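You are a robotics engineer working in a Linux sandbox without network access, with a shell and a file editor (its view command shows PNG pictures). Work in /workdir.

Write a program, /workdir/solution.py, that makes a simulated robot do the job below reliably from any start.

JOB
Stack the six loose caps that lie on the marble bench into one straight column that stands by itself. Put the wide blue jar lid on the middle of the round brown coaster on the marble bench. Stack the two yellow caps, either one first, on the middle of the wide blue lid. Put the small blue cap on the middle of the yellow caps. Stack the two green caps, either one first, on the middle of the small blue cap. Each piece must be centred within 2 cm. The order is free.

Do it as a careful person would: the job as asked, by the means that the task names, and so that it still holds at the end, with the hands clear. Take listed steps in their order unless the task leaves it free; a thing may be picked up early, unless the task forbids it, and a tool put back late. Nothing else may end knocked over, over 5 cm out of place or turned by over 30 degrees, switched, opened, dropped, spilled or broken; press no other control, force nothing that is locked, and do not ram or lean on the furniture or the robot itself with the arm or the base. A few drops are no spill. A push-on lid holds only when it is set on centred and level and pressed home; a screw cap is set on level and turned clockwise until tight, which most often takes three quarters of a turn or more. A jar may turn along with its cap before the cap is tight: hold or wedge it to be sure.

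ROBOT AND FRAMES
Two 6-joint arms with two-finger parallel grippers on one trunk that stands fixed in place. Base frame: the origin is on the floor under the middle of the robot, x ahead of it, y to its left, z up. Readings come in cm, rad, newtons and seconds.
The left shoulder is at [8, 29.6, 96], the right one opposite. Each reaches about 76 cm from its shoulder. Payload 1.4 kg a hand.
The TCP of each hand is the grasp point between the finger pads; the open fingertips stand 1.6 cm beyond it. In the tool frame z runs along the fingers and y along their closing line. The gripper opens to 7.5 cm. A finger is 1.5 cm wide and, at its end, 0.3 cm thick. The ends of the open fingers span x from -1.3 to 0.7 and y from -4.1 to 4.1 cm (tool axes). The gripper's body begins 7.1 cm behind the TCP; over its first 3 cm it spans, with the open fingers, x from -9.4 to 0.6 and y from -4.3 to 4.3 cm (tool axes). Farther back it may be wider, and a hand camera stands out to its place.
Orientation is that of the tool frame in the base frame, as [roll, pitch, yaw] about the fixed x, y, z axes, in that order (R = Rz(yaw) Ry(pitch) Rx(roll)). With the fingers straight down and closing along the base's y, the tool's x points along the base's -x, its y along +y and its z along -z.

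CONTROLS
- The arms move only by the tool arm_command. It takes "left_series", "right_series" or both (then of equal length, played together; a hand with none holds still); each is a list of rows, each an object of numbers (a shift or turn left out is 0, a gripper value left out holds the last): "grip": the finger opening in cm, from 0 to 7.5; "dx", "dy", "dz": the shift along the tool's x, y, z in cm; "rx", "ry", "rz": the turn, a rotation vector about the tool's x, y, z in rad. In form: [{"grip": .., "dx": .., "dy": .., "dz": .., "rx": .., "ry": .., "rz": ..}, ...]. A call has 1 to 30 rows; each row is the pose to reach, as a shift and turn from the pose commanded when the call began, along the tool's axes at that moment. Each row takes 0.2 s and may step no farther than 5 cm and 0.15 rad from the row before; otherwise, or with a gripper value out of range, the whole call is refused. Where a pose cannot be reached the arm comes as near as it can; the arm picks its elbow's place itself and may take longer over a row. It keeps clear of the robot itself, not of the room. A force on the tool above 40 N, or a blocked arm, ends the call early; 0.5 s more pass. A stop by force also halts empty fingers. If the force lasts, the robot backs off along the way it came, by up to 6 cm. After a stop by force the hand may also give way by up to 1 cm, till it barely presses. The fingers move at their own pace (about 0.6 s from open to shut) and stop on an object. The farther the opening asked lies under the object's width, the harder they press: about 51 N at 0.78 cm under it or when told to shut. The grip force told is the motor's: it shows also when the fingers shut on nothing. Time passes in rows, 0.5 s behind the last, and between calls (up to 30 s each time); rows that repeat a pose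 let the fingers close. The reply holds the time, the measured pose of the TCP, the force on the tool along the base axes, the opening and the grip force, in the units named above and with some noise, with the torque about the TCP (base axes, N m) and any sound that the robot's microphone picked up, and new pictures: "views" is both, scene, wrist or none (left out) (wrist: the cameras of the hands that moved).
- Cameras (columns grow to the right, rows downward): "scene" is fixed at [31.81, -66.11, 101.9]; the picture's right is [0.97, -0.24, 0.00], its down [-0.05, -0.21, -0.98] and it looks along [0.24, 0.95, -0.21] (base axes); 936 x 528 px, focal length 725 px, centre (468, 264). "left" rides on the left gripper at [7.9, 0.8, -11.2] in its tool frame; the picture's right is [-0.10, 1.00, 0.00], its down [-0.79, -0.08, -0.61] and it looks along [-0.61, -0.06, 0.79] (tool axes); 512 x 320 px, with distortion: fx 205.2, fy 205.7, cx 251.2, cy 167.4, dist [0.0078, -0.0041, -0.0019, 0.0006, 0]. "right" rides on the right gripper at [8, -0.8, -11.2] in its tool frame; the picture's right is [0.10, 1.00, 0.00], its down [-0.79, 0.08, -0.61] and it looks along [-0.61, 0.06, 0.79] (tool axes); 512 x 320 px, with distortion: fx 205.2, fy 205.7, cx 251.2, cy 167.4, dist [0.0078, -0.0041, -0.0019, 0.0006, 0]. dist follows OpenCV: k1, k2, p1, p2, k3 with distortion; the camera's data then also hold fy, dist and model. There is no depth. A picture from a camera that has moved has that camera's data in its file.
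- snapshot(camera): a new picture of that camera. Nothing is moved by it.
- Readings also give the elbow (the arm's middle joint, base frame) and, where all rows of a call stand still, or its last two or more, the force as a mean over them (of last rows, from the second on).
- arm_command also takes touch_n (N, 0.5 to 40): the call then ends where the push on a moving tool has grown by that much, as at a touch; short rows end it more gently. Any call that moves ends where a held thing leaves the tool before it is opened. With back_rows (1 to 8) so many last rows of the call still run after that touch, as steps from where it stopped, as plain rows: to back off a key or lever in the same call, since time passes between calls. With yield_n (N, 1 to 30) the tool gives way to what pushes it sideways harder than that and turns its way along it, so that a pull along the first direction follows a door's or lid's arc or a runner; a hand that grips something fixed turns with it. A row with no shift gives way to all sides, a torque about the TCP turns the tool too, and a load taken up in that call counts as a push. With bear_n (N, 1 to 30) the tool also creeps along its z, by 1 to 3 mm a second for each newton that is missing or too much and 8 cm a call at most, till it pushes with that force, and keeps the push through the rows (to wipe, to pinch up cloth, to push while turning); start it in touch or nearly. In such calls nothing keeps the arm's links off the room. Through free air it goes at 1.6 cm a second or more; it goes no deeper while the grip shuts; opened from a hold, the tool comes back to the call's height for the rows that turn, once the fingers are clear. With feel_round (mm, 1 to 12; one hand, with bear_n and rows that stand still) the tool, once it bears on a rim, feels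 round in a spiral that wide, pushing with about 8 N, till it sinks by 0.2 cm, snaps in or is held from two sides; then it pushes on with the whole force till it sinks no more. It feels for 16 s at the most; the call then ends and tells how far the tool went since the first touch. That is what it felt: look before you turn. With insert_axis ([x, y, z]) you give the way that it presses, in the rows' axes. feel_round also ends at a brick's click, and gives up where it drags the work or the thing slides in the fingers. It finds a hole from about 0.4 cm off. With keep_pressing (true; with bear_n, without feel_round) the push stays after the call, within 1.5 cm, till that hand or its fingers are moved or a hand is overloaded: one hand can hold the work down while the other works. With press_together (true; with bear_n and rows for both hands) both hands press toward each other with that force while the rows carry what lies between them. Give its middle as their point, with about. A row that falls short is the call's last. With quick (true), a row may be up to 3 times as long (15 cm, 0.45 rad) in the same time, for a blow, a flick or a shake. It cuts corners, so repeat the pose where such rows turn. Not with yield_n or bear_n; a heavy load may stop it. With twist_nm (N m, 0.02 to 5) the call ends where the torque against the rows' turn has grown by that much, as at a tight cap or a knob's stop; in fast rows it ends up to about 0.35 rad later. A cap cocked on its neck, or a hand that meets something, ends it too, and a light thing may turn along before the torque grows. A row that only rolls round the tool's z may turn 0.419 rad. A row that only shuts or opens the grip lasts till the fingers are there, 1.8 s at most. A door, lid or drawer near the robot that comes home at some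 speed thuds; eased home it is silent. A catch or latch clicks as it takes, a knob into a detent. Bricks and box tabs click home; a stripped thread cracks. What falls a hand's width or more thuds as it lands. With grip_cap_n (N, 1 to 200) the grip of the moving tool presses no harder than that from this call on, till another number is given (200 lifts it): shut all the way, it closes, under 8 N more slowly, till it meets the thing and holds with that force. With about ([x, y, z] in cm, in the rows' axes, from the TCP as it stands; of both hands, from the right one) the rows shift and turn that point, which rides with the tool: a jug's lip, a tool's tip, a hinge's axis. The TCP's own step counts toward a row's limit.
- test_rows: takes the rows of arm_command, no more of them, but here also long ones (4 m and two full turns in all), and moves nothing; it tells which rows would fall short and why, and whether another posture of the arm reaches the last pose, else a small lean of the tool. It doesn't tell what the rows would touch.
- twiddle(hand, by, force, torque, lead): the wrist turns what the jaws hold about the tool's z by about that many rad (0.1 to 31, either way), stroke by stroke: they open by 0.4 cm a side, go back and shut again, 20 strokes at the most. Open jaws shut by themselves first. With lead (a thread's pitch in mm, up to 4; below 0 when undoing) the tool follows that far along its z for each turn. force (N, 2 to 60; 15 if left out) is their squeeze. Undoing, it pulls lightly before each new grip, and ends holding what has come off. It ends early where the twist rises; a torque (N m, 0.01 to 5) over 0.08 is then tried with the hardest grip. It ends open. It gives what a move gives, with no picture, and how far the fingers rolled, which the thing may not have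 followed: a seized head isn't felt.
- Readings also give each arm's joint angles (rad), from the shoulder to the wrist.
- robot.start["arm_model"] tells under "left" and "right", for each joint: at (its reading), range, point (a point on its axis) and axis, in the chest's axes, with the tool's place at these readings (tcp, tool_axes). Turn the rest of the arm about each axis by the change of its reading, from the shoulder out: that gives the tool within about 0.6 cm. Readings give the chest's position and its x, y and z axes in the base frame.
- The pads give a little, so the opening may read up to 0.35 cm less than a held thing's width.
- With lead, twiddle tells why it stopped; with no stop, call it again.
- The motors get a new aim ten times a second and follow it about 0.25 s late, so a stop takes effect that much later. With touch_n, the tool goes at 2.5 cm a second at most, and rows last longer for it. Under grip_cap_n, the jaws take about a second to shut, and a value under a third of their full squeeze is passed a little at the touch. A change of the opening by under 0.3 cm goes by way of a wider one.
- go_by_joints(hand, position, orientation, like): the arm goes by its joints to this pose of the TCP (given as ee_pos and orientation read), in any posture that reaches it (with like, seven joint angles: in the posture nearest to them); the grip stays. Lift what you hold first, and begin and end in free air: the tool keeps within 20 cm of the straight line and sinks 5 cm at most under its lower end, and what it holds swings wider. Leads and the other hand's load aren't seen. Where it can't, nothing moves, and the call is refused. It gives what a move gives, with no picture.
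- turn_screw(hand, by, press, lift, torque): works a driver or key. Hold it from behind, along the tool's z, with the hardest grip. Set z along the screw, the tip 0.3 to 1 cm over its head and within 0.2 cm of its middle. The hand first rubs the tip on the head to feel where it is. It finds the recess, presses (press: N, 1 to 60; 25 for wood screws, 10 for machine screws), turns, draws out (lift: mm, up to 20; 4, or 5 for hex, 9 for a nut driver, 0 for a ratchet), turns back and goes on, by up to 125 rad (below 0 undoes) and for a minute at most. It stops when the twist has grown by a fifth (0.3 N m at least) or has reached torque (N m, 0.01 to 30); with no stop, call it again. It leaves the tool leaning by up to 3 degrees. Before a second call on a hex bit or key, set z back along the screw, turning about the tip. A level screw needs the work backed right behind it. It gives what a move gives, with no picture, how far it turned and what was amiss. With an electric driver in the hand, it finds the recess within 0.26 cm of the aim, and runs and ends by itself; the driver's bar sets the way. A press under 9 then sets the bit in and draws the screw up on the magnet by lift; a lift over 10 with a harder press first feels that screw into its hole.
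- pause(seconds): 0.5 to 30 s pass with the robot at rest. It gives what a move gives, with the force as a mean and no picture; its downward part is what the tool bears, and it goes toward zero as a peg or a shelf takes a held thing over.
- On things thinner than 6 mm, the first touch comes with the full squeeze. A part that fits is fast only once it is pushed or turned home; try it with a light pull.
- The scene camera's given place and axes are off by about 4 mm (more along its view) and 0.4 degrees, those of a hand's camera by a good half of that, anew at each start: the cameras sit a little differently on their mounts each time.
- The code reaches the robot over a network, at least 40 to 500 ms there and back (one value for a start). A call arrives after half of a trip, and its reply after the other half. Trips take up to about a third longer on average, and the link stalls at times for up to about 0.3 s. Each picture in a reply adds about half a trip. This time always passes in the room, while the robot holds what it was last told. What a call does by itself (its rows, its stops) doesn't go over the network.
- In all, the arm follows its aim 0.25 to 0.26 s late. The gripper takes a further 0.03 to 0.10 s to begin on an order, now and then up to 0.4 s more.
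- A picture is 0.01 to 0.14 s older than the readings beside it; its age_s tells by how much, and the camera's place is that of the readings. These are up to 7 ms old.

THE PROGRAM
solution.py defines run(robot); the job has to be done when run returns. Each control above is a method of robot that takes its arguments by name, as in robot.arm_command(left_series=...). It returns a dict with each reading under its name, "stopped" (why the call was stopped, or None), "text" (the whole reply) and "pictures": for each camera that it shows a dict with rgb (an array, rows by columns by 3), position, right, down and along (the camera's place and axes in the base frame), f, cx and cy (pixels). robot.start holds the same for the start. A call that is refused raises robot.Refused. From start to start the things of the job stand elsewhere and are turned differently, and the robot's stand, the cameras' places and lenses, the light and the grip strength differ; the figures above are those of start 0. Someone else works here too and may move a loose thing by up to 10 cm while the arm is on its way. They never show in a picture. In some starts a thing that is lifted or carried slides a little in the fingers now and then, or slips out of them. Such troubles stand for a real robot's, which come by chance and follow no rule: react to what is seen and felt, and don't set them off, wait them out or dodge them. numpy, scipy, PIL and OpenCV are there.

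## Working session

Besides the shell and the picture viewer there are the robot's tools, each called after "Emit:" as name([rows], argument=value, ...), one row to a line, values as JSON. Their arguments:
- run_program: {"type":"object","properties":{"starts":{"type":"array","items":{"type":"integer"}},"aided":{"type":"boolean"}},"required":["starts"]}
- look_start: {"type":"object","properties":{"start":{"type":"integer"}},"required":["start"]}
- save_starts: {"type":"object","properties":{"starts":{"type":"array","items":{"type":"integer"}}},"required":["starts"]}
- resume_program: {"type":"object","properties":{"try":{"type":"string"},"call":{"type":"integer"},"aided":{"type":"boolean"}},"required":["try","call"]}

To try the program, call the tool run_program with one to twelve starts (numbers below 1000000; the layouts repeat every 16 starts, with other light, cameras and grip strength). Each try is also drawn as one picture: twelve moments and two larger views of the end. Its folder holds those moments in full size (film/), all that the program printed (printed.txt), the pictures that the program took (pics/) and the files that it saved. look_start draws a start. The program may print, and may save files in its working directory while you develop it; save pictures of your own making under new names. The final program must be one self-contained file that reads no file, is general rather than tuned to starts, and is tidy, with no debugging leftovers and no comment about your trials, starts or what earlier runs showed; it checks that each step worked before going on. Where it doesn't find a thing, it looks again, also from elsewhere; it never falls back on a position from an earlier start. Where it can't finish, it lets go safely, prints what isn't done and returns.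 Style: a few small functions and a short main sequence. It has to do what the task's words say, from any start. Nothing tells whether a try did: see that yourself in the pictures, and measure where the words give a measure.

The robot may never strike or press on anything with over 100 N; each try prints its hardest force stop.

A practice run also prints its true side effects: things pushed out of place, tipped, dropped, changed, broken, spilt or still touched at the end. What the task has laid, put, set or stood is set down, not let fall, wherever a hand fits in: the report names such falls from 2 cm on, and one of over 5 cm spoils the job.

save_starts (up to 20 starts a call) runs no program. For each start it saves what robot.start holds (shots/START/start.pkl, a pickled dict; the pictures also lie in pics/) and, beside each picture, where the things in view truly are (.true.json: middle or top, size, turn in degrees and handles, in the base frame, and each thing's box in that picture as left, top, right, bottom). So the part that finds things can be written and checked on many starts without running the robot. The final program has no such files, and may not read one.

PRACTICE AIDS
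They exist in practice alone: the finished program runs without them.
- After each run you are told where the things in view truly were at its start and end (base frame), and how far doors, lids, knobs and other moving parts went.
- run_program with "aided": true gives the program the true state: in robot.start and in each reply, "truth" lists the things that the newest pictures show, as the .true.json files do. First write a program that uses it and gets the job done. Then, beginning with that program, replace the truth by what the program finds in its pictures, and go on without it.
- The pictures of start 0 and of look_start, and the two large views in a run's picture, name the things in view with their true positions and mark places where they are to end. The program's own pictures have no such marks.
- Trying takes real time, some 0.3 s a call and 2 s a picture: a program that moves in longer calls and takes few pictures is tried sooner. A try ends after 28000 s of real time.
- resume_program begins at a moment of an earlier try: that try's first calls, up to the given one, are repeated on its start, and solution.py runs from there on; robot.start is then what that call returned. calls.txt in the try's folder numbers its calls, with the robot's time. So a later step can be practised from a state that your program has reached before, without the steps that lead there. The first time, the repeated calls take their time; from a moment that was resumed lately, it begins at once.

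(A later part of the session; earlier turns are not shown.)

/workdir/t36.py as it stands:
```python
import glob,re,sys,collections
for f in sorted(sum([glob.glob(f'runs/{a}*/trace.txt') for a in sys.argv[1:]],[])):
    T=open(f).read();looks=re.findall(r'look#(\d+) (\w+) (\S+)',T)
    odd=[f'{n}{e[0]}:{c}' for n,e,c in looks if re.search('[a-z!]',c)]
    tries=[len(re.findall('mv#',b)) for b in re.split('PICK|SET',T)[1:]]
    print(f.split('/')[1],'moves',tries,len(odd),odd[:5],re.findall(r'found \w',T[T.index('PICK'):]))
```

```bash
cd /workdir; python t36.py 026; grep -hE "PICK|SET|MISHAP" runs/026_start4012/trace.txt runs/026_start4030/trace.txt runs/026_start4006/trace.txt; grep -c SET runs/026*/trace.txt
```

```text
026_start4000 moves [3, 3, 3, 3, 3, 3, 3, 3, 3, 3, 3, 3, 3, 3] 0 [] []
026_start4001 moves [3, 3, 3, 3, 3, 3, 3, 3, 3, 15, 3, 11, 3, 3] 0 [] []
026_start4003 moves [3, 3, 3, 3, 3, 3, 3, 3, 3, 3, 3, 3] 0 [] []
026_start4006 moves [3, 3, 3, 3, 3, 3, 3, 3, 3, 3, 3, 3, 3, 3] 1 ['0s:CLY!BGG'] []
026_start4012 moves [7, 3, 3, 3, 3, 3, 3, 3, 3, 3, 3, 7] 0 [] []
026_start4014 moves [3, 3, 3, 3, 7, 3, 3, 3, 3, 3, 3, 7, 3, 3] 1 ['97r:..y....'] []
026_start4028 moves [3, 3, 3, 3, 3, 3, 3, 3, 3, 3, 3, 3] 0 [] []
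026_start4030 moves [3, 3, 3, 3, 3, 7, 3, 3, 3, 3, 3, 3, 3, 3] 2 ['27r:.v.Y...', '67l:clY^BG.'] ['found B']
PICK #14 t=29.1 wide blue lid [47.55 20.16 73.3 ] left tilt 55 swing 0
SET #37 [70.21  4.8  73.88] tilt 55 swing 0
PICK #54 t=77.2 yellow cap [59.76 20.01 72.66] left tilt 52 swing 0
SET #68 [70.23  4.37 75.85] tilt 58 swing 0
PICK #85 t=112.0 yellow cap [44.79  8.97 72.65] left tilt 52 swing 0
SET #99 [70.52  4.31 77.16] tilt 58 swing 0
PICK #116 t=147.9 small blue cap [ 60.   -10.06  72.67] left tilt 52 swing 0
SET #130 [70.61  4.33 78.47] tilt 58 swing 0
PICK #148 t=183.5 green cap [ 49.97 -10.13  72.54] left tilt 52 swing -0
SET #162 [70.57  4.34 79.67] tilt 58 swing 0
PICK #179 t=219.3 green cap [44.89 -2.   72.57] left tilt 52 swing 0
SET #193 [70.42  4.43 80.79] tilt 58 swing 0
PICK #14 t=24.9 wide blue lid [52.74 10.26 73.3 ] right tilt 52 swing 0
SET #28 [71.77 -7.85 73.88] tilt 55 swing 0
PICK #46 t=47.4 yellow cap [64.73 10.47 72.67] left tilt 37 swing 0
SET #62 [61.76  4.32 72.65] tilt 37 swing -0
PICK #79 t=79.9 yellow cap [61.88  4.15 72.65] right tilt 49 swing 0
SET #95 [72.27 -7.92 75.82] tilt 55 swing 0
PICK #123 t=118.2 yellow cap [49.78 -0.54 72.65] right tilt 49 swing 0
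SET #137 [72.13 -8.02 77.16] tilt 55 swing -0
PICK #154 t=141.0 small blue cap [ 64.86 -19.54  72.62] right tilt 49 swing 0
SET #168 [72.14 -7.95 78.47] tilt 55 swing 0
PICK #185 t=161.8 green cap [ 54.82 -19.61  72.57] right tilt 49 swing 0
SET #199 [72.1  -7.93 79.65] tilt 55 swing 0
PICK #217 t=186.5 green cap [ 49.75 -11.61  72.55] right tilt 49 swing 0
SET #231 [72.14 -7.99 80.75] tilt 55 swing 0
PICK #14 t=28.4 wide blue lid [48.35 14.95 73.3 ] right tilt 55 swing 0
SET #28 [69.31 -3.56 73.89] tilt 55 swing -0
PICK #45 t=62.8 yellow cap [60.25 15.09 72.66] left tilt 22 swing -0
SET #61 [57.25 12.95 72.65] tilt 22 swing -0
PICK #79 t=108.7 yellow cap [57.22 12.84 72.65] right tilt 49 swing 12
SET #95 [69.31 -3.56 75.8 ] tilt 52 swing 0
PICK #113 t=155.6 yellow cap [45.06  4.08 72.65] right tilt 49 swing -0
SET #127 [69.23 -3.47 77.13] tilt 52 swing -0
PICK #144 t=191.4 small blue cap [ 60.12 -15.06  72.64] right tilt 52 swing 0
SET #158 [69.29 -3.4  78.44] tilt 55 swing 0
PICK #176 t=226.8 green cap [ 50.13 -14.99  72.55] right tilt 52 swing -0
SET #190 [69.39 -3.37 79.65] tilt 55 swing -0
PICK #207 t=262.6 green cap [45.21 -6.87 72.56] right tilt 52 swing 0
SET #221 [69.46 -3.37 80.74] tilt 55 swing 0
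runs/026_start4000/trace.txt:7
runs/026_start4001/trace.txt:7
runs/026_start4003/trace.txt:6
runs/026_start4006/trace.txt:7
runs/026_start4012/trace.txt:6
runs/026_start4014/trace.txt:7
runs/026_start4028/trace.txt:6
runs/026_start4030/trace.txt:7
```

View /workdir/runs/026_start4000/film.png

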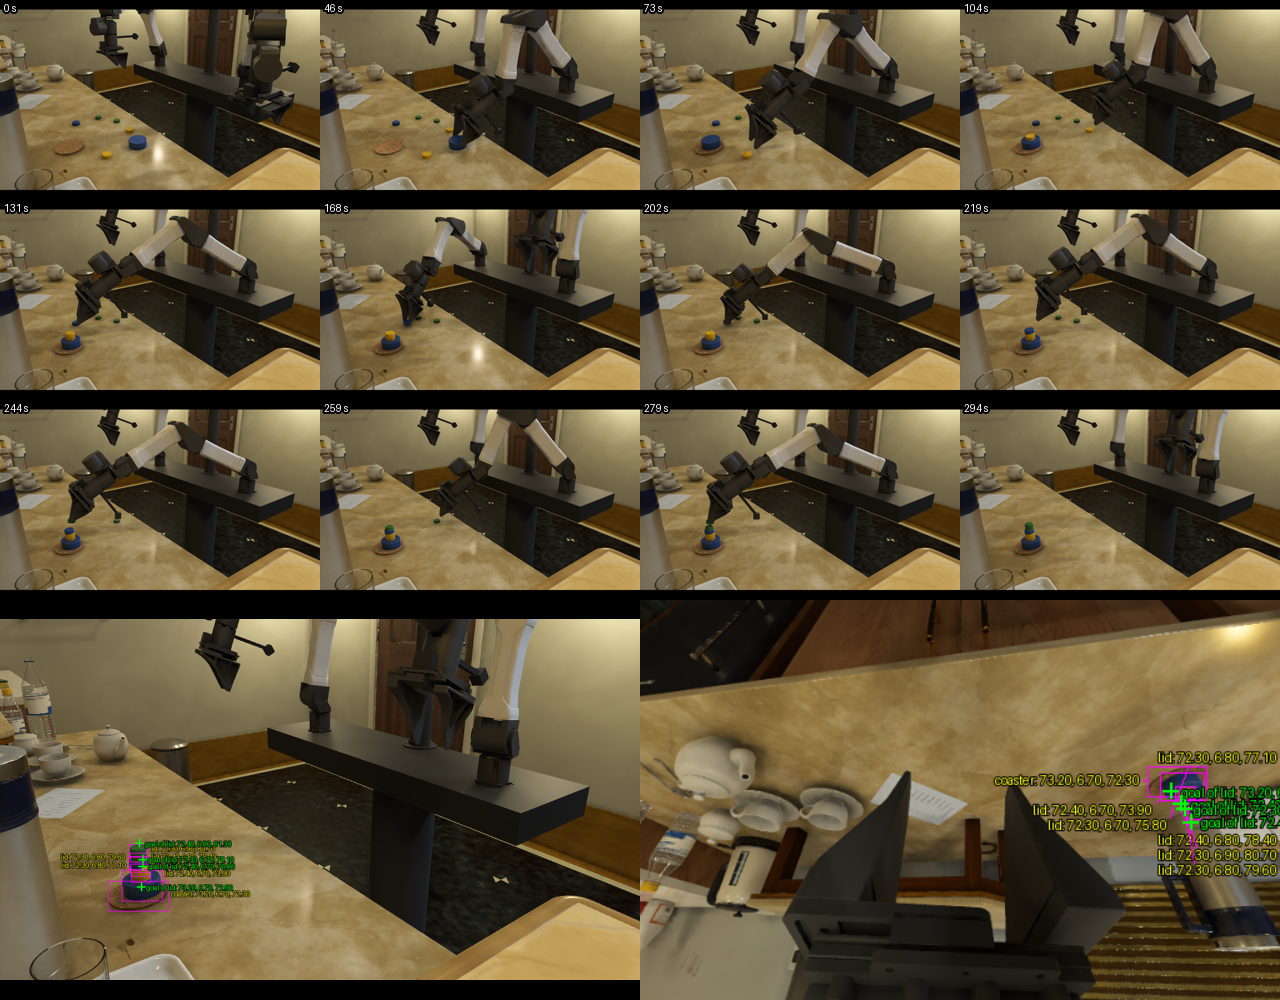

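```bash
cd /workdir && awk '/PICK|SET|mv#|MISHAP/' runs/026_start4001/trace.txt | sed -n 30,90p; echo; grep -nE -B6 -A10 'look#67 ' runs/026_start4030/trace.txt
```

```text
    mv#129 miss [-2.  1. -1.] q3 1.24
    mv#132 miss [-1.  0.  1.] q3 1.20
    mv#135 miss [-1.  1. -0.] q3 1.16
PICK #142 t=142.2 small blue cap [61.39 -5.79 72.65] left tilt 52 swing 0
    mv#149 miss [-0. -0.  1.] q3 1.16
    mv#151 miss [ 0. -0.  1.] q3 1.09
    mv#153 miss [-1.  1. -0.] q3 1.01
SET #158 [69.5   7.2  78.46] tilt 52 swing 0
    mv#163 miss [-1.  2. -1.] q3 0.94
    mv#166 miss [1. 1. 1.] q3 0.89
    mv#169 miss [ 1. -0.  2.] q3 0.84
    mv#172 miss [ 1. -2.  7.] q3 0.82
    mv#173 miss [3. 1. 6.] q3 0.98
    mv#176 miss [-2. -1.  0.] q3 0.89
    mv#179 miss [1. 1. 2.] q3 0.84
    mv#182 miss [-0. -1.  5.] q3 0.82
    mv#183 miss [0. 0. 6.] q3 0.95
    mv#186 miss [-2.  2. -3.] q3 0.86
    mv#189 miss [ 1. -1.  3.] q3 0.84
    mv#192 miss [-1. -1.  4.] q3 0.81
    mv#193 miss [2. 1. 5.] q3 0.96
    mv#196 miss [-3. -1. -5.] q3 0.88
    mv#199 miss [-1. -1. -1.] q3 0.83
PICK #206 t=195.3 green cap [49.62 -2.13 72.56] left tilt 49 swing 0
    mv#211 miss [-1.  1. -1.] q3 1.87
    mv#213 miss [-1.  0. -1.] q3 1.83
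    mv#215 miss [ 0. -2. -0.] q3 1.80
SET #220 [69.8   7.27 79.68] tilt 52 swing 0
    mv#225 miss [ 0. -2.  1.] q3 0.95
    mv#228 miss [2. 1. 1.] q3 0.87
    mv#231 miss [ 1. -0. -1.] q3 0.83
    mv#234 miss [ 1. -2.  5.] q3 0.81
    mv#235 miss [ 3. -1.  6.] q3 0.95
    mv#238 miss [ 1. -1. -2.] q3 0.89
    mv#241 miss [3. 0. 2.] q3 0.85
    mv#244 miss [ 0. -2.  6.] q3 0.83
    mv#245 miss [2. 0. 5.] q3 0.95
    mv#248 miss [ 1. -1.  1.] q3 0.89
    mv#251 miss [ 1. -0.  0.] q3 0.85
PICK #258 t=236.9 green cap [ 54.6  -10.14  72.56] left tilt 52 swing 0
    mv#263 miss [1. 1. 1.] q3 1.41
    mv#265 miss [-1.  2. -1.] q3 1.34
    mv#267 miss [ 1. -0.  1.] q3 1.31
SET #272 [69.76  7.31 80.77] tilt 52 swing 0
    mv#276 miss [ 0.  1. -0.] q3 0.96
    mv#279 miss [-0.  0. -0.] q3 0.90
    mv#282 miss [-1.  0.  1.] q3 0.82

48-  look#61 left CL.^B.. [64.14 10.68 76.21] load [0.36 0.   1.5 ] pitch 37  
49-  look#62 scene CL.~BGG  load [0.36 0.   1.5 ] pitch 37  
50-SET #62 [61.76  4.32 72.65] tilt 37 swing -0
51-  look#64 scene CL.~BGG  load [0.36 0.   1.5 ] pitch 37  
52-  look#65 left CLY^BG. [58.97  5.51 77.46] load [ 0.37 -0.    1.48] pitch 37  
53-    mv#66 miss [-1. -1. -1.] q3 1.18
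54:  look#67 left clY^BG. [60.2   5.2  76.54] load [0.37 0.   1.47] pitch 37  found B[ 64.27 -18.07  72.65]
55-  look#68 scene CL.~BGG  load [0.37 0.   1.47] pitch 37  
56-    mv#69 miss [-1. -0. -1.] q3 1.11
57-  look#70 left C..^BG. [60.86  4.67 75.33] load [0.38 0.   1.47] pitch 37  
58-  look#71 scene CL.~BGG  load [0.38 0.   1.47] pitch 37  
59-    mv#72 miss [-1. -0.  0.] q3 1.06
60-  look#73 left C..^BG. [61.3   4.49 74.3 ] load [0.37 0.   1.47] pitch 37  
61-  look#74 scene CL.^BGG  load [ 0.35 -0.    1.5 ] pitch 37  
62-    grip#75 5.4 -> 5.47
63-  look#78 scene CL.YBGG    
64-  look#79 left CLYYBGG [58.17  5.89 78.65]   
```

```bash
cd /workdir && cp main.py solution.py && python -c "import solution; print(solution.run)" && grep -nE "open\(|pickle|truth|import " solution.py; grep -n "#" solution.py; md5sum solution.py
```

```text
<function run at 0x7fbbfbb3b740>
7:from collections import namedtuple
8:from functools import partial
9:from itertools import product
11:import cv2
12:import numpy as np
13:from scipy.spatial.transform import Rotation
15:# bare: the height left free under the fingertips; leeway: how far off centre the next piece may stand on it
26:DOWNWARD = np.diag([-1.0, 1.0, -1.0])  # tool axes with the fingers straight down
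30:HOVER = 3.6  # the height over a goal from which the hand closes in on it
31:FINE = 0.9  # the length of a row on that way
32:AIR = 0.25  # left under a piece as it is let go, so that the hand never drags the column
33:# least bend of the elbow, and slant of a piece as it is set down; a nearly straight arm moves erratically
36:STRETCHED = 0.4  # least bend of the elbow for a piece that can be got at in no other way
37:PAD = np.array([0.2, 0.0, 1.25])  # the point between the fingertips that a piece's axis passes through
38:TIP = np.array([0.6, 0.0, 1.57])  # the lowest corner of a leaning fingertip
40:                        [0.6, 0.3, 1.57], [0.7, 0.61, -0.6]])  # the corners of a fingertip that the hand's camera sees
47:# Geometry
114:CAMERA_BODY = block((-1.2, 1.2, -1.2, 1.2, -0.2), (-1.2, 1.2, -1.2, 1.2, -2.6), 3)  # in the camera's axes
117:# Pictures
278:# Cameras and arms
299:Load = namedtuple("Load", "thing centre up")  # a held piece, in tool axes
422:# What is where
434:        self.mapped = False  # it has a place on the map
435:        self.present = False  # and was there when that place was last in sight
436:        self.seen = None  # in the last picture: found, not found, or (None) hidden
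437:        self.missed_by = set()  # cameras that have reported it gone; glare must not raise the same alarm twice
467:        self.ground = []  # places where things lay at first, and so on the bench
539:        if nudged:  # a held thing may have slid down, another may have been pushed across the line of sight
577:                return None  # only the hand's own camera is near enough to tell a slide in the fingers
669:# Planning
792:# Motions
9f74ea1ec3f0e1cf12a6e9a09b5c097a  solution.py
```

Emit:
run_program(starts=[5008,5009,5010,5011,5012,5013,5014,5015,5016,5017,5018,5019])

```text
start 5008: the program ran to its end; ended at 309 s after 243 calls; force stops 0; side effects: none; picture: runs/027_start5008/film.png
truly, at the start (base frame, cm): lid middle [53.0, 20.0, 73.3], turned -90.0 degrees; coaster middle [73.2, 6.7, 72.3], turned 91.0 degrees; lid middle [65.0, 20.0, 72.6], turned -90.0 degrees; lid middle [50.0, 9.0, 72.6], turned -90.0 degrees; lid middle [65.0, -10.0, 72.6], turned -90.0 degrees; lid middle [50.0, -2.0, 72.5], turned -90.0 degrees; lid middle [55.0, -10.0, 72.5], turned -90.0 degrees
truly, at the end (base frame, cm): lid middle [72.7, 7.0, 73.9], turned -97.0 degrees; coaster middle [73.2, 6.7, 72.3], turned 91.0 degrees; lid middle [72.6, 7.0, 75.8], turned -99.0 degrees; lid middle [72.6, 7.0, 77.1], turned -84.0 degrees; lid middle [72.6, 7.0, 78.4], turned -71.0 degrees; lid middle [72.8, 7.1, 80.7], turned -72.0 degrees; lid middle [72.7, 7.1, 79.6], turned -70.0 degrees
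truly, parts that move: top chest drawer slides from 0 (shut) to 343 (open) mm: 0 at the start, 0 to 0 on the way, 0 at the end; middle chest drawer slides from 0 (shut) to 343 (open) mm: 0 at the start, 0 to 0 on the way, 0 at the end; left low cupboard door turns from 0 (shut) to 108 (open) degrees: 0 at the start, 0 to 0 on the way, 0 at the end
The six caps stand in one column on the coaster.

start 5009: the program ran to its end; ended at 271 s after 242 calls; force stops 0; side effects: none; picture: runs/027_start5009/film.png
truly, at the start (base frame, cm): lid middle [53.0, 20.0, 73.3], turned -90.0 degrees; coaster middle [69.7, 7.5, 72.3], turned 129.0 degrees; lid middle [65.0, 20.0, 72.6], turned -90.0 degrees; lid middle [50.0, 9.0, 72.6], turned -90.0 degrees; lid middle [65.0, -10.0, 72.6], turned -90.0 degrees; lid middle [50.0, -2.0, 72.5], turned -90.0 degrees; lid middle [55.0, -10.0, 72.5], turned -90.0 degrees
truly, at the end (base frame, cm): lid middle [69.6, 7.2, 73.9], turned -98.0 degrees; coaster middle [69.7, 7.5, 72.3], turned 129.0 degrees; lid middle [69.7, 7.1, 75.8], turned -100.0 degrees; lid middle [69.7, 7.1, 77.1], turned -84.0 degrees; lid middle [69.4, 7.3, 78.4], turned -72.0 degrees; lid middle [69.5, 7.3, 79.6], turned -72.0 degrees; lid middle [69.5, 7.3, 80.7], turned -70.0 degrees
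truly, parts that move: top chest drawer slides from 0 (shut) to 343 (open) mm: 0 at the start, 0 to 0 on the way, 0 at the end; middle chest drawer slides from 0 (shut) to 343 (open) mm: 0 at the start, 0 to 0 on the way, 0 at the end; left low cupboard door turns from 0 (shut) to 108 (open) degrees: 0 at the start, 0 to 0 on the way, 0 at the end
The six caps stand in one column on the coaster.

start 5010: the program ran to its end; ended at 199 s after 218 calls; force stops 0; side effects: none; picture: runs/027_start5010/film.png
truly, at the start (base frame, cm): lid middle [48.0, 20.0, 73.3], turned -90.0 degrees; coaster middle [65.7, 4.3, 72.3], turned 162.0 degrees; lid middle [60.0, 20.0, 72.6], turned -90.0 degrees; lid middle [45.0, 9.0, 72.6], turned -90.0 degrees; lid middle [60.0, -10.0, 72.6], turned -90.0 degrees; lid middle [45.0, -2.0, 72.5], turned -90.0 degrees; lid middle [50.0, -10.0, 72.5], turned -90.0 degrees
truly, at the end (base frame, cm): lid middle [65.9, 4.1, 73.9], turned -100.0 degrees; coaster middle [65.7, 4.3, 72.3], turned 162.0 degrees; lid middle [66.0, 4.1, 75.8], turned -103.0 degrees; lid middle [66.0, 4.1, 77.1], turned -85.0 degrees; lid middle [65.9, 4.2, 78.4], turned -77.0 degrees; lid middle [66.0, 4.3, 80.7], turned -73.0 degrees; lid middle [66.1, 4.3, 79.6], turned -71.0 degrees
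truly, parts that move: top chest drawer slides from 0 (shut) to 343 (open) mm: 0 at the start, 0 to 0 on the way, 0 at the end; middle chest drawer slides from 0 (shut) to 343 (open) mm: 0 at the start, 0 to 0 on the way, 0 at the end; left low cupboard door turns from 0 (shut) to 108 (open) degrees: 0 at the start, 0 to 0 on the way, 0 at the end
The six caps stand in one column on the coaster.

start 5011: the program ran to its end; ended at 265 s after 208 calls; force stops 0; side effects: none; picture: runs/027_start5011/film.png
truly, at the start (base frame, cm): lid middle [48.0, 15.0, 73.3], turned -90.0 degrees; coaster middle [60.4, -2.9, 72.3], turned -153.0 degrees; lid middle [60.0, 15.0, 72.6], turned -90.0 degrees; lid middle [45.0, 4.0, 72.6], turned -90.0 degrees; lid middle [60.0, -15.0, 72.6], turned -90.0 degrees; lid middle [45.0, -7.0, 72.5], turned -90.0 degrees; lid middle [50.0, -15.0, 72.5], turned -90.0 degrees; top chest drawer middle [57.0, 29.9, 53.8], slid to 0.0 (shut 0.0, open 34.3)
truly, at the end (base frame, cm): lid middle [60.4, -3.0, 73.9], turned -111.0 degrees; coaster middle [60.4, -2.9, 72.3], turned -153.0 degrees; lid middle [60.3, -3.2, 77.1], turned -109.0 degrees; lid middle [60.4, -3.2, 75.8], turned -105.0 degrees; lid middle [60.1, -3.2, 78.4], turned -79.0 degrees; lid middle [60.4, -3.2, 79.6], turned -94.0 degrees; lid middle [60.3, -3.1, 80.7], turned -82.0 degrees
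truly, parts that move: top chest drawer slides from 0 (shut) to 343 (open) mm: 0 at the start, 0 to 0 on the way, 0 at the end
The six caps stand in one column on the coaster.

start 5012: the program ran to its end; ended at 331 s after 255 calls; force stops 0; side effects: none; picture: runs/027_start5012/film.png
truly, at the start (base frame, cm): lid middle [48.0, 15.0, 73.3], turned -90.0 degrees; coaster middle [68.1, 3.7, 72.3], turned -90.0 degrees; lid middle [60.0, 15.0, 72.6], turned -90.0 degrees; lid middle [45.0, 4.0, 72.6], turned -90.0 degrees; lid middle [60.0, -15.0, 72.6], turned -90.0 degrees; lid middle [45.0, -7.0, 72.5], turned -90.0 degrees; lid middle [50.0, -15.0, 72.5], turned -90.0 degrees
truly, at the end (base frame, cm): lid middle [68.4, 3.6, 73.9], turned -94.0 degrees; coaster middle [68.1, 3.7, 72.3], turned -90.0 degrees; lid middle [68.5, 3.6, 75.8], turned -98.0 degrees; lid middle [68.6, 3.6, 77.1], turned -79.0 degrees; lid middle [68.7, 3.7, 78.4], turned -71.0 degrees; lid middle [68.6, 3.7, 79.6], turned -69.0 degrees; lid middle [68.6, 3.8, 80.7], turned -67.0 degrees
truly, parts that move: top chest drawer slides from 0 (shut) to 343 (open) mm: 0 at the start, 0 to 0 on the way, 0 at the end; middle chest drawer slides from 0 (shut) to 343 (open) mm: 0 at the start, 0 to 0 on the way, 0 at the end; left low cupboard door turns from 0 (shut) to 108 (open) degrees: 0 at the start, 0 to 0 on the way, 0 at the end
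The six caps stand in one column on the coaster.

start 5013: the program ran to its end; ended at 209 s after 221 calls; force stops 0; side effects: none; picture: runs/027_start5013/film.png
truly, at the start (base frame, cm): lid middle [48.0, 15.0, 73.3], turned -90.0 degrees; coaster middle [65.6, -1.1, 72.3], turned -116.0 degrees; lid middle [60.0, 15.0, 72.6], turned -90.0 degrees; lid middle [45.0, 4.0, 72.6], turned -90.0 degrees; lid middle [60.0, -15.0, 72.6], turned -90.0 degrees; lid middle [45.0, -7.0, 72.5], turned -90.0 degrees; lid middle [50.0, -15.0, 72.5], turned -90.0 degrees
truly, at the end (base frame, cm): lid middle [65.6, -0.9, 73.9], turned -108.0 degrees; coaster middle [65.6, -1.1, 72.3], turned -116.0 degrees; lid middle [65.7, -0.8, 75.8], turned -103.0 degrees; lid middle [65.8, -0.8, 77.1], turned -105.0 degrees; lid middle [66.0, -0.7, 78.4], turned -80.0 degrees; lid middle [66.0, -0.6, 80.7], turned -95.0 degrees; lid middle [65.9, -0.7, 79.6], turned -82.0 degrees
truly, parts that move: top chest drawer slides from 0 (shut) to 343 (open) mm: 0 at the start, 0 to 0 on the way, 0 at the end
The six caps stand in one column on the coaster.

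start 5014: the program ran to its end; ended at 241 s after 239 calls; force stops 0; side effects: none; picture: runs/027_start5014/film.png
truly, at the start (base frame, cm): lid middle [48.0, 15.0, 73.3], turned -90.0 degrees; coaster middle [69.1, -3.6, 72.3], turned -166.0 degrees; lid middle [60.0, 15.0, 72.6], turned -90.0 degrees; lid middle [45.0, 4.0, 72.6], turned -90.0 degrees; lid middle [60.0, -15.0, 72.6], turned -90.0 degrees; lid middle [45.0, -7.0, 72.5], turned -90.0 degrees; lid middle [50.0, -15.0, 72.5], turned -90.0 degrees
truly, at the end (base frame, cm): lid middle [69.5, -3.4, 73.9], turned -114.0 degrees; coaster middle [69.1, -3.6, 72.3], turned -166.0 degrees; lid middle [69.5, -3.5, 75.8], turned -123.0 degrees; lid middle [69.6, -3.7, 77.1], turned -110.0 degrees; lid middle [69.5, -3.6, 78.4], turned -83.0 degrees; lid middle [69.8, -3.7, 80.7], turned -98.0 degrees; lid middle [69.6, -3.5, 79.6], turned -86.0 degrees
truly, parts that move: top chest drawer slides from 0 (shut) to 343 (open) mm: 0 at the start, 0 to 0 on the way, 0 at the end
The six caps stand in one column on the coaster.

start 5015: the program ran to its end; ended at 254 s after 213 calls; force stops 0; side effects: none; picture: runs/027_start5015/film.png
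truly, at the start (base frame, cm): lid middle [48.0, 10.0, 73.3], turned -90.0 degrees; coaster middle [68.9, -5.7, 72.3], turned -113.0 degrees; lid middle [60.0, 10.0, 72.6], turned -90.0 degrees; lid middle [45.0, -1.0, 72.6], turned -90.0 degrees; lid middle [60.0, -20.0, 72.6], turned -90.0 degrees; lid middle [45.0, -12.0, 72.5], turned -90.0 degrees; lid middle [50.0, -20.0, 72.5], turned -90.0 degrees
truly, at the end (base frame, cm): lid middle [69.1, -5.7, 73.9], turned -113.0 degrees; coaster middle [68.9, -5.7, 72.3], turned -113.0 degrees; lid middle [69.2, -5.8, 75.8], turned -117.0 degrees; lid middle [69.2, -5.9, 77.1], turned -106.0 degrees; lid middle [69.3, -5.8, 78.4], turned -80.0 degrees; lid middle [69.1, -5.9, 80.7], turned -94.0 degrees; lid middle [69.2, -5.8, 79.6], turned -81.0 degrees
truly, parts that move: top chest drawer slides from 0 (shut) to 343 (open) mm: 0 at the start, 0 to 0 on the way, 0 at the end; left low cupboard door turns from 0 (shut) to 108 (open) degrees: 0 at the start, 0 to 0 on the way, 0 at the end
The six caps stand in one column on the coaster.

start 5016: the program ran to its end; ended at 238 s after 222 calls; force stops 0; side effects: none; picture: runs/027_start5016/film.png
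truly, at the start (base frame, cm): lid middle [43.0, 15.0, 73.3], turned -90.0 degrees; coaster middle [52.8, -3.3, 72.3], turned 15.0 degrees; lid middle [55.0, 15.0, 72.6], turned -90.0 degrees; lid middle [40.0, 4.0, 72.6], turned -90.0 degrees; lid middle [55.0, -15.0, 72.6], turned -90.0 degrees; lid middle [40.0, -7.0, 72.5], turned -90.0 degrees; lid middle [45.0, -15.0, 72.5], turned -90.0 degrees
truly, at the end (base frame, cm): lid middle [52.8, -3.4, 73.9], turned -103.0 degrees; coaster middle [52.8, -3.3, 72.3], turned 15.0 degrees; lid middle [53.1, -3.2, 77.1], turned -108.0 degrees; lid middle [53.1, -3.2, 75.8], turned -106.0 degrees; lid middle [53.2, -3.2, 78.4], turned -78.0 degrees; lid middle [53.2, -3.2, 79.6], turned -95.0 degrees; lid middle [53.0, -3.2, 80.7], turned -82.0 degrees
truly, parts that move: top chest drawer slides from 0 (shut) to 343 (open) mm: 0 at the start, 0 to 0 on the way, 0 at the end; middle chest drawer slides from 0 (shut) to 343 (open) mm: 0 at the start, 0 to 0 on the way, 0 at the end
The six caps stand in one column on the coaster.

start 5017: the program ran to its end; ended at 210 s after 227 calls; force stops 0; side effects: none; picture: runs/027_start5017/film.png
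truly, at the start (base frame, cm): lid middle [43.0, 15.0, 73.3], turned -90.0 degrees; coaster middle [60.5, -0.1, 72.3], turned 168.0 degrees; lid middle [55.0, 15.0, 72.6], turned -90.0 degrees; lid middle [40.0, 4.0, 72.6], turned -90.0 degrees; lid middle [55.0, -15.0, 72.6], turned -90.0 degrees; lid middle [40.0, -7.0, 72.5], turned -90.0 degrees; lid middle [45.0, -15.0, 72.5], turned -90.0 degrees
truly, at the end (base frame, cm): lid middle [60.4, -0.1, 73.9], turned -112.0 degrees; coaster middle [60.5, -0.1, 72.3], turned 168.0 degrees; lid middle [60.3, -0.1, 75.8], turned -102.0 degrees; lid middle [60.3, 0.0, 77.1], turned -81.0 degrees; lid middle [60.2, 0.0, 78.4], turned -74.0 degrees; lid middle [60.2, -0.2, 80.7], turned -95.0 degrees; lid middle [60.2, 0.0, 79.6], turned -78.0 degrees
truly, parts that move: top chest drawer slides from 0 (shut) to 343 (open) mm: 0 at the start, 0 to 0 on the way, 0 at the end; middle chest drawer slides from 0 (shut) to 343 (open) mm: 0 at the start, 0 to 0 on the way, 0 at the end
The six caps stand in one column on the coaster.

start 5018: the program ran to its end; ended at 187 s after 218 calls; force stops 0; side effects: none; picture: runs/027_start5018/film.png
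truly, at the start (base frame, cm): lid middle [48.0, 10.0, 73.3], turned -90.0 degrees; coaster middle [60.9, -5.4, 72.3], turned 80.0 degrees; lid middle [60.0, 10.0, 72.6], turned -90.0 degrees; lid middle [45.0, -1.0, 72.6], turned -90.0 degrees; lid middle [60.0, -20.0, 72.6], turned -90.0 degrees; lid middle [45.0, -12.0, 72.5], turned -90.0 degrees; lid middle [50.0, -20.0, 72.5], turned -90.0 degrees
truly, at the end (base frame, cm): lid middle [61.1, -5.3, 73.9], turned -109.0 degrees; coaster middle [60.9, -5.4, 72.3], turned 80.0 degrees; lid middle [61.0, -5.3, 75.8], turned -102.0 degrees; lid middle [61.0, -5.3, 77.1], turned -103.0 degrees; lid middle [61.2, -5.3, 78.4], turned -76.0 degrees; lid middle [60.9, -5.3, 79.6], turned -90.0 degrees; lid middle [61.0, -5.1, 80.7], turned -77.0 degrees
truly, parts that move: top chest drawer slides from 0 (shut) to 343 (open) mm: 0 at the start, 0 to 0 on the way, 0 at the end; middle chest drawer slides from 0 (shut) to 343 (open) mm: 0 at the start, 0 to 0 on the way, 0 at the end
The six caps stand in one column on the coaster.

start 5019: the program ran to its end; ended at 180 s after 207 calls; force stops 0; side effects: none; picture: runs/027_start5019/film.png
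truly, at the start (base frame, cm): lid middle [43.0, 10.0, 73.3], turned -90.0 degrees; coaster middle [53.1, -3.4, 72.3], turned 125.0 degrees; lid middle [55.0, 10.0, 72.6], turned -90.0 degrees; lid middle [40.0, -1.0, 72.6], turned -90.0 degrees; lid middle [55.0, -20.0, 72.6], turned -90.0 degrees; lid middle [40.0, -12.0, 72.5], turned -90.0 degrees; lid middle [45.0, -20.0, 72.5], turned -90.0 degrees
truly, at the end (base frame, cm): lid middle [53.2, -3.4, 73.9], turned -108.0 degrees; coaster middle [53.1, -3.4, 72.3], turned 125.0 degrees; lid middle [53.5, -3.4, 77.1], turned -103.0 degrees; lid middle [53.4, -3.4, 75.8], turned -101.0 degrees; lid middle [53.3, -3.4, 78.4], turned -72.0 degrees; lid middle [53.5, -3.4, 79.6], turned -89.0 degrees; lid middle [53.4, -3.4, 80.7], turned -73.0 degrees
truly, parts that move: top chest drawer slides from 0 (shut) to 343 (open) mm: 0 at the start, 0 to 0 on the way, 0 at the end; middle chest drawer slides from 0 (shut) to 343 (open) mm: 0 at the start, 0 to 0 on the way, 0 at the end
The six caps stand in one column on the coaster.
```

Emit:
run_program(starts=[5020,5021,5022,5023])

```text
start 5020: the program ran to its end; ended at 223 s after 206 calls; force stops 0; side effects: none; picture: runs/028_start5020/film.png
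truly, at the start (base frame, cm): lid middle [48.0, 20.0, 73.3], turned -90.0 degrees; coaster middle [70.4, 4.7, 72.3], turned -34.0 degrees; lid middle [60.0, 20.0, 72.6], turned -90.0 degrees; lid middle [45.0, 9.0, 72.6], turned -90.0 degrees; lid middle [60.0, -10.0, 72.6], turned -90.0 degrees; lid middle [45.0, -2.0, 72.5], turned -90.0 degrees; lid middle [50.0, -10.0, 72.5], turned -90.0 degrees
truly, at the end (base frame, cm): lid middle [70.5, 4.4, 73.9], turned -98.0 degrees; coaster middle [70.4, 4.7, 72.3], turned -34.0 degrees; lid middle [70.4, 4.4, 75.8], turned -101.0 degrees; lid middle [70.4, 4.5, 77.1], turned -83.0 degrees; lid middle [70.3, 4.5, 78.4], turned -75.0 degrees; lid middle [70.4, 4.7, 80.7], turned -72.0 degrees; lid middle [70.4, 4.6, 79.6], turned -70.0 degrees
truly, parts that move: top chest drawer slides from 0 (shut) to 343 (open) mm: 0 at the start, 0 to 0 on the way, 0 at the end; middle chest drawer slides from 0 (shut) to 343 (open) mm: 0 at the start, 0 to 0 on the way, 0 at the end; left low cupboard door turns from 0 (shut) to 108 (open) degrees: 0 at the start, 0 to 0 on the way, 0 at the end
The six caps stand in one column on the coaster.

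start 5021: the program ran to its end; ended at 261 s after 228 calls; force stops 0; side effects: none; picture: runs/028_start5021/film.png
truly, at the start (base frame, cm): lid middle [48.0, 20.0, 73.3], turned -90.0 degrees; coaster middle [60.6, 0.3, 72.3], turned -173.0 degrees; lid middle [60.0, 20.0, 72.6], turned -90.0 degrees; lid middle [45.0, 9.0, 72.6], turned -90.0 degrees; lid middle [60.0, -10.0, 72.6], turned -90.0 degrees; lid middle [45.0, -2.0, 72.5], turned -90.0 degrees; lid middle [50.0, -10.0, 72.5], turned -90.0 degrees
truly, at the end (base frame, cm): lid middle [60.6, 0.1, 73.9], turned -105.0 degrees; coaster middle [60.6, 0.3, 72.3], turned -173.0 degrees; lid middle [60.9, -0.1, 77.1], turned -108.0 degrees; lid middle [60.8, 0.0, 75.8], turned -91.0 degrees; lid middle [60.9, 0.0, 78.4], turned -81.0 degrees; lid middle [60.5, 0.0, 80.7], turned -98.0 degrees; lid middle [60.6, -0.1, 79.6], turned -86.0 degrees
truly, parts that move: top chest drawer slides from 0 (shut) to 343 (open) mm: 0 at the start, 0 to 0 on the way, 0 at the end; middle chest drawer slides from 0 (shut) to 343 (open) mm: 0 at the start, 0 to 0 on the way, 0 at the end; left low cupboard door turns from 0 (shut) to 108 (open) degrees: 0 at the start, 0 to 0 on the way, 0 at the end
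The six caps stand in one column on the coaster.

start 5022: the program ran to its end; ended at 243 s after 246 calls; force stops 0; side effects: none; picture: runs/028_start5022/film.png
truly, at the start (base frame, cm): lid middle [53.0, 10.0, 73.3], turned -90.0 degrees; coaster middle [72.2, -8.4, 72.3], turned 18.0 degrees; lid middle [65.0, 10.0, 72.6], turned -90.0 degrees; lid middle [50.0, -1.0, 72.6], turned -90.0 degrees; lid middle [65.0, -20.0, 72.6], turned -90.0 degrees; lid middle [50.0, -12.0, 72.5], turned -90.0 degrees; lid middle [55.0, -20.0, 72.5], turned -90.0 degrees
truly, at the end (base frame, cm): lid middle [72.4, -8.4, 73.9], turned -112.0 degrees; coaster middle [72.2, -8.4, 72.3], turned 18.0 degrees; lid middle [72.5, -8.5, 75.8], turned -110.0 degrees; lid middle [72.5, -8.6, 77.1], turned -106.0 degrees; lid middle [72.5, -8.6, 78.4], turned -82.0 degrees; lid middle [72.5, -8.7, 80.7], turned -94.0 degrees; lid middle [72.4, -8.5, 79.6], turned -83.0 degrees
truly, parts that move: top chest drawer slides from 0 (shut) to 343 (open) mm: 0 at the start, 0 to 0 on the way, 0 at the end; middle chest drawer slides from 0 (shut) to 343 (open) mm: 0 at the start, 0 to 0 on the way, 0 at the end; left low cupboard door turns from 0 (shut) to 108 (open) degrees: 0 at the start, 0 to 0 on the way, 0 at the end
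The six caps stand in one column on the coaster.

start 5023: the program ran to its end; ended at 223 s after 222 calls; force stops 0; side effects: none; picture: runs/028_start5023/film.png
truly, at the start (base frame, cm): lid middle [43.0, 15.0, 73.3], turned -90.0 degrees; coaster middle [53.8, -2.0, 72.3], turned 103.0 degrees; lid middle [55.0, 15.0, 72.6], turned -90.0 degrees; lid middle [40.0, 4.0, 72.6], turned -90.0 degrees; lid middle [55.0, -15.0, 72.6], turned -90.0 degrees; lid middle [40.0, -7.0, 72.5], turned -90.0 degrees; lid middle [45.0, -15.0, 72.5], turned -90.0 degrees
truly, at the end (base frame, cm): lid middle [53.8, -2.0, 73.9], turned -102.0 degrees; coaster middle [53.8, -2.0, 72.3], turned 103.0 degrees; lid middle [53.8, -2.1, 77.1], turned -107.0 degrees; lid middle [53.8, -2.1, 75.8], turned -103.0 degrees; lid middle [53.7, -2.2, 78.4], turned -77.0 degrees; lid middle [53.8, -2.3, 79.6], turned -94.0 degrees; lid middle [53.9, -2.0, 80.7], turned -81.0 degrees
truly, parts that move: top chest drawer slides from 0 (shut) to 343 (open) mm: 0 at the start, 0 to 0 on the way, 0 at the end; middle chest drawer slides from 0 (shut) to 343 (open) mm: 0 at the start, 0 to 0 on the way, 0 at the end
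The six caps stand in one column on the coaster.
```

View /workdir/runs/027_start5014/film.png

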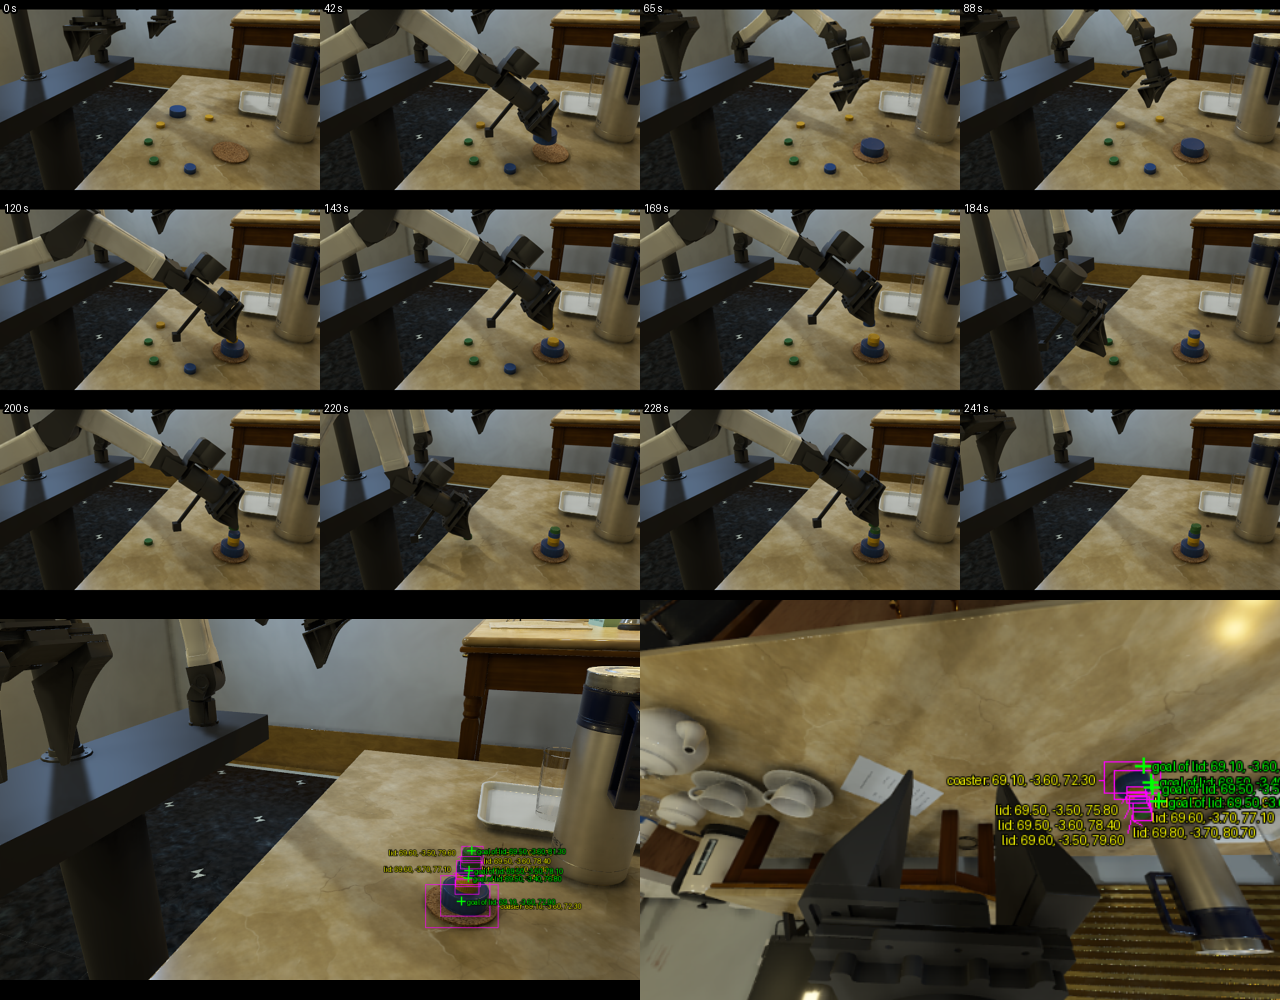

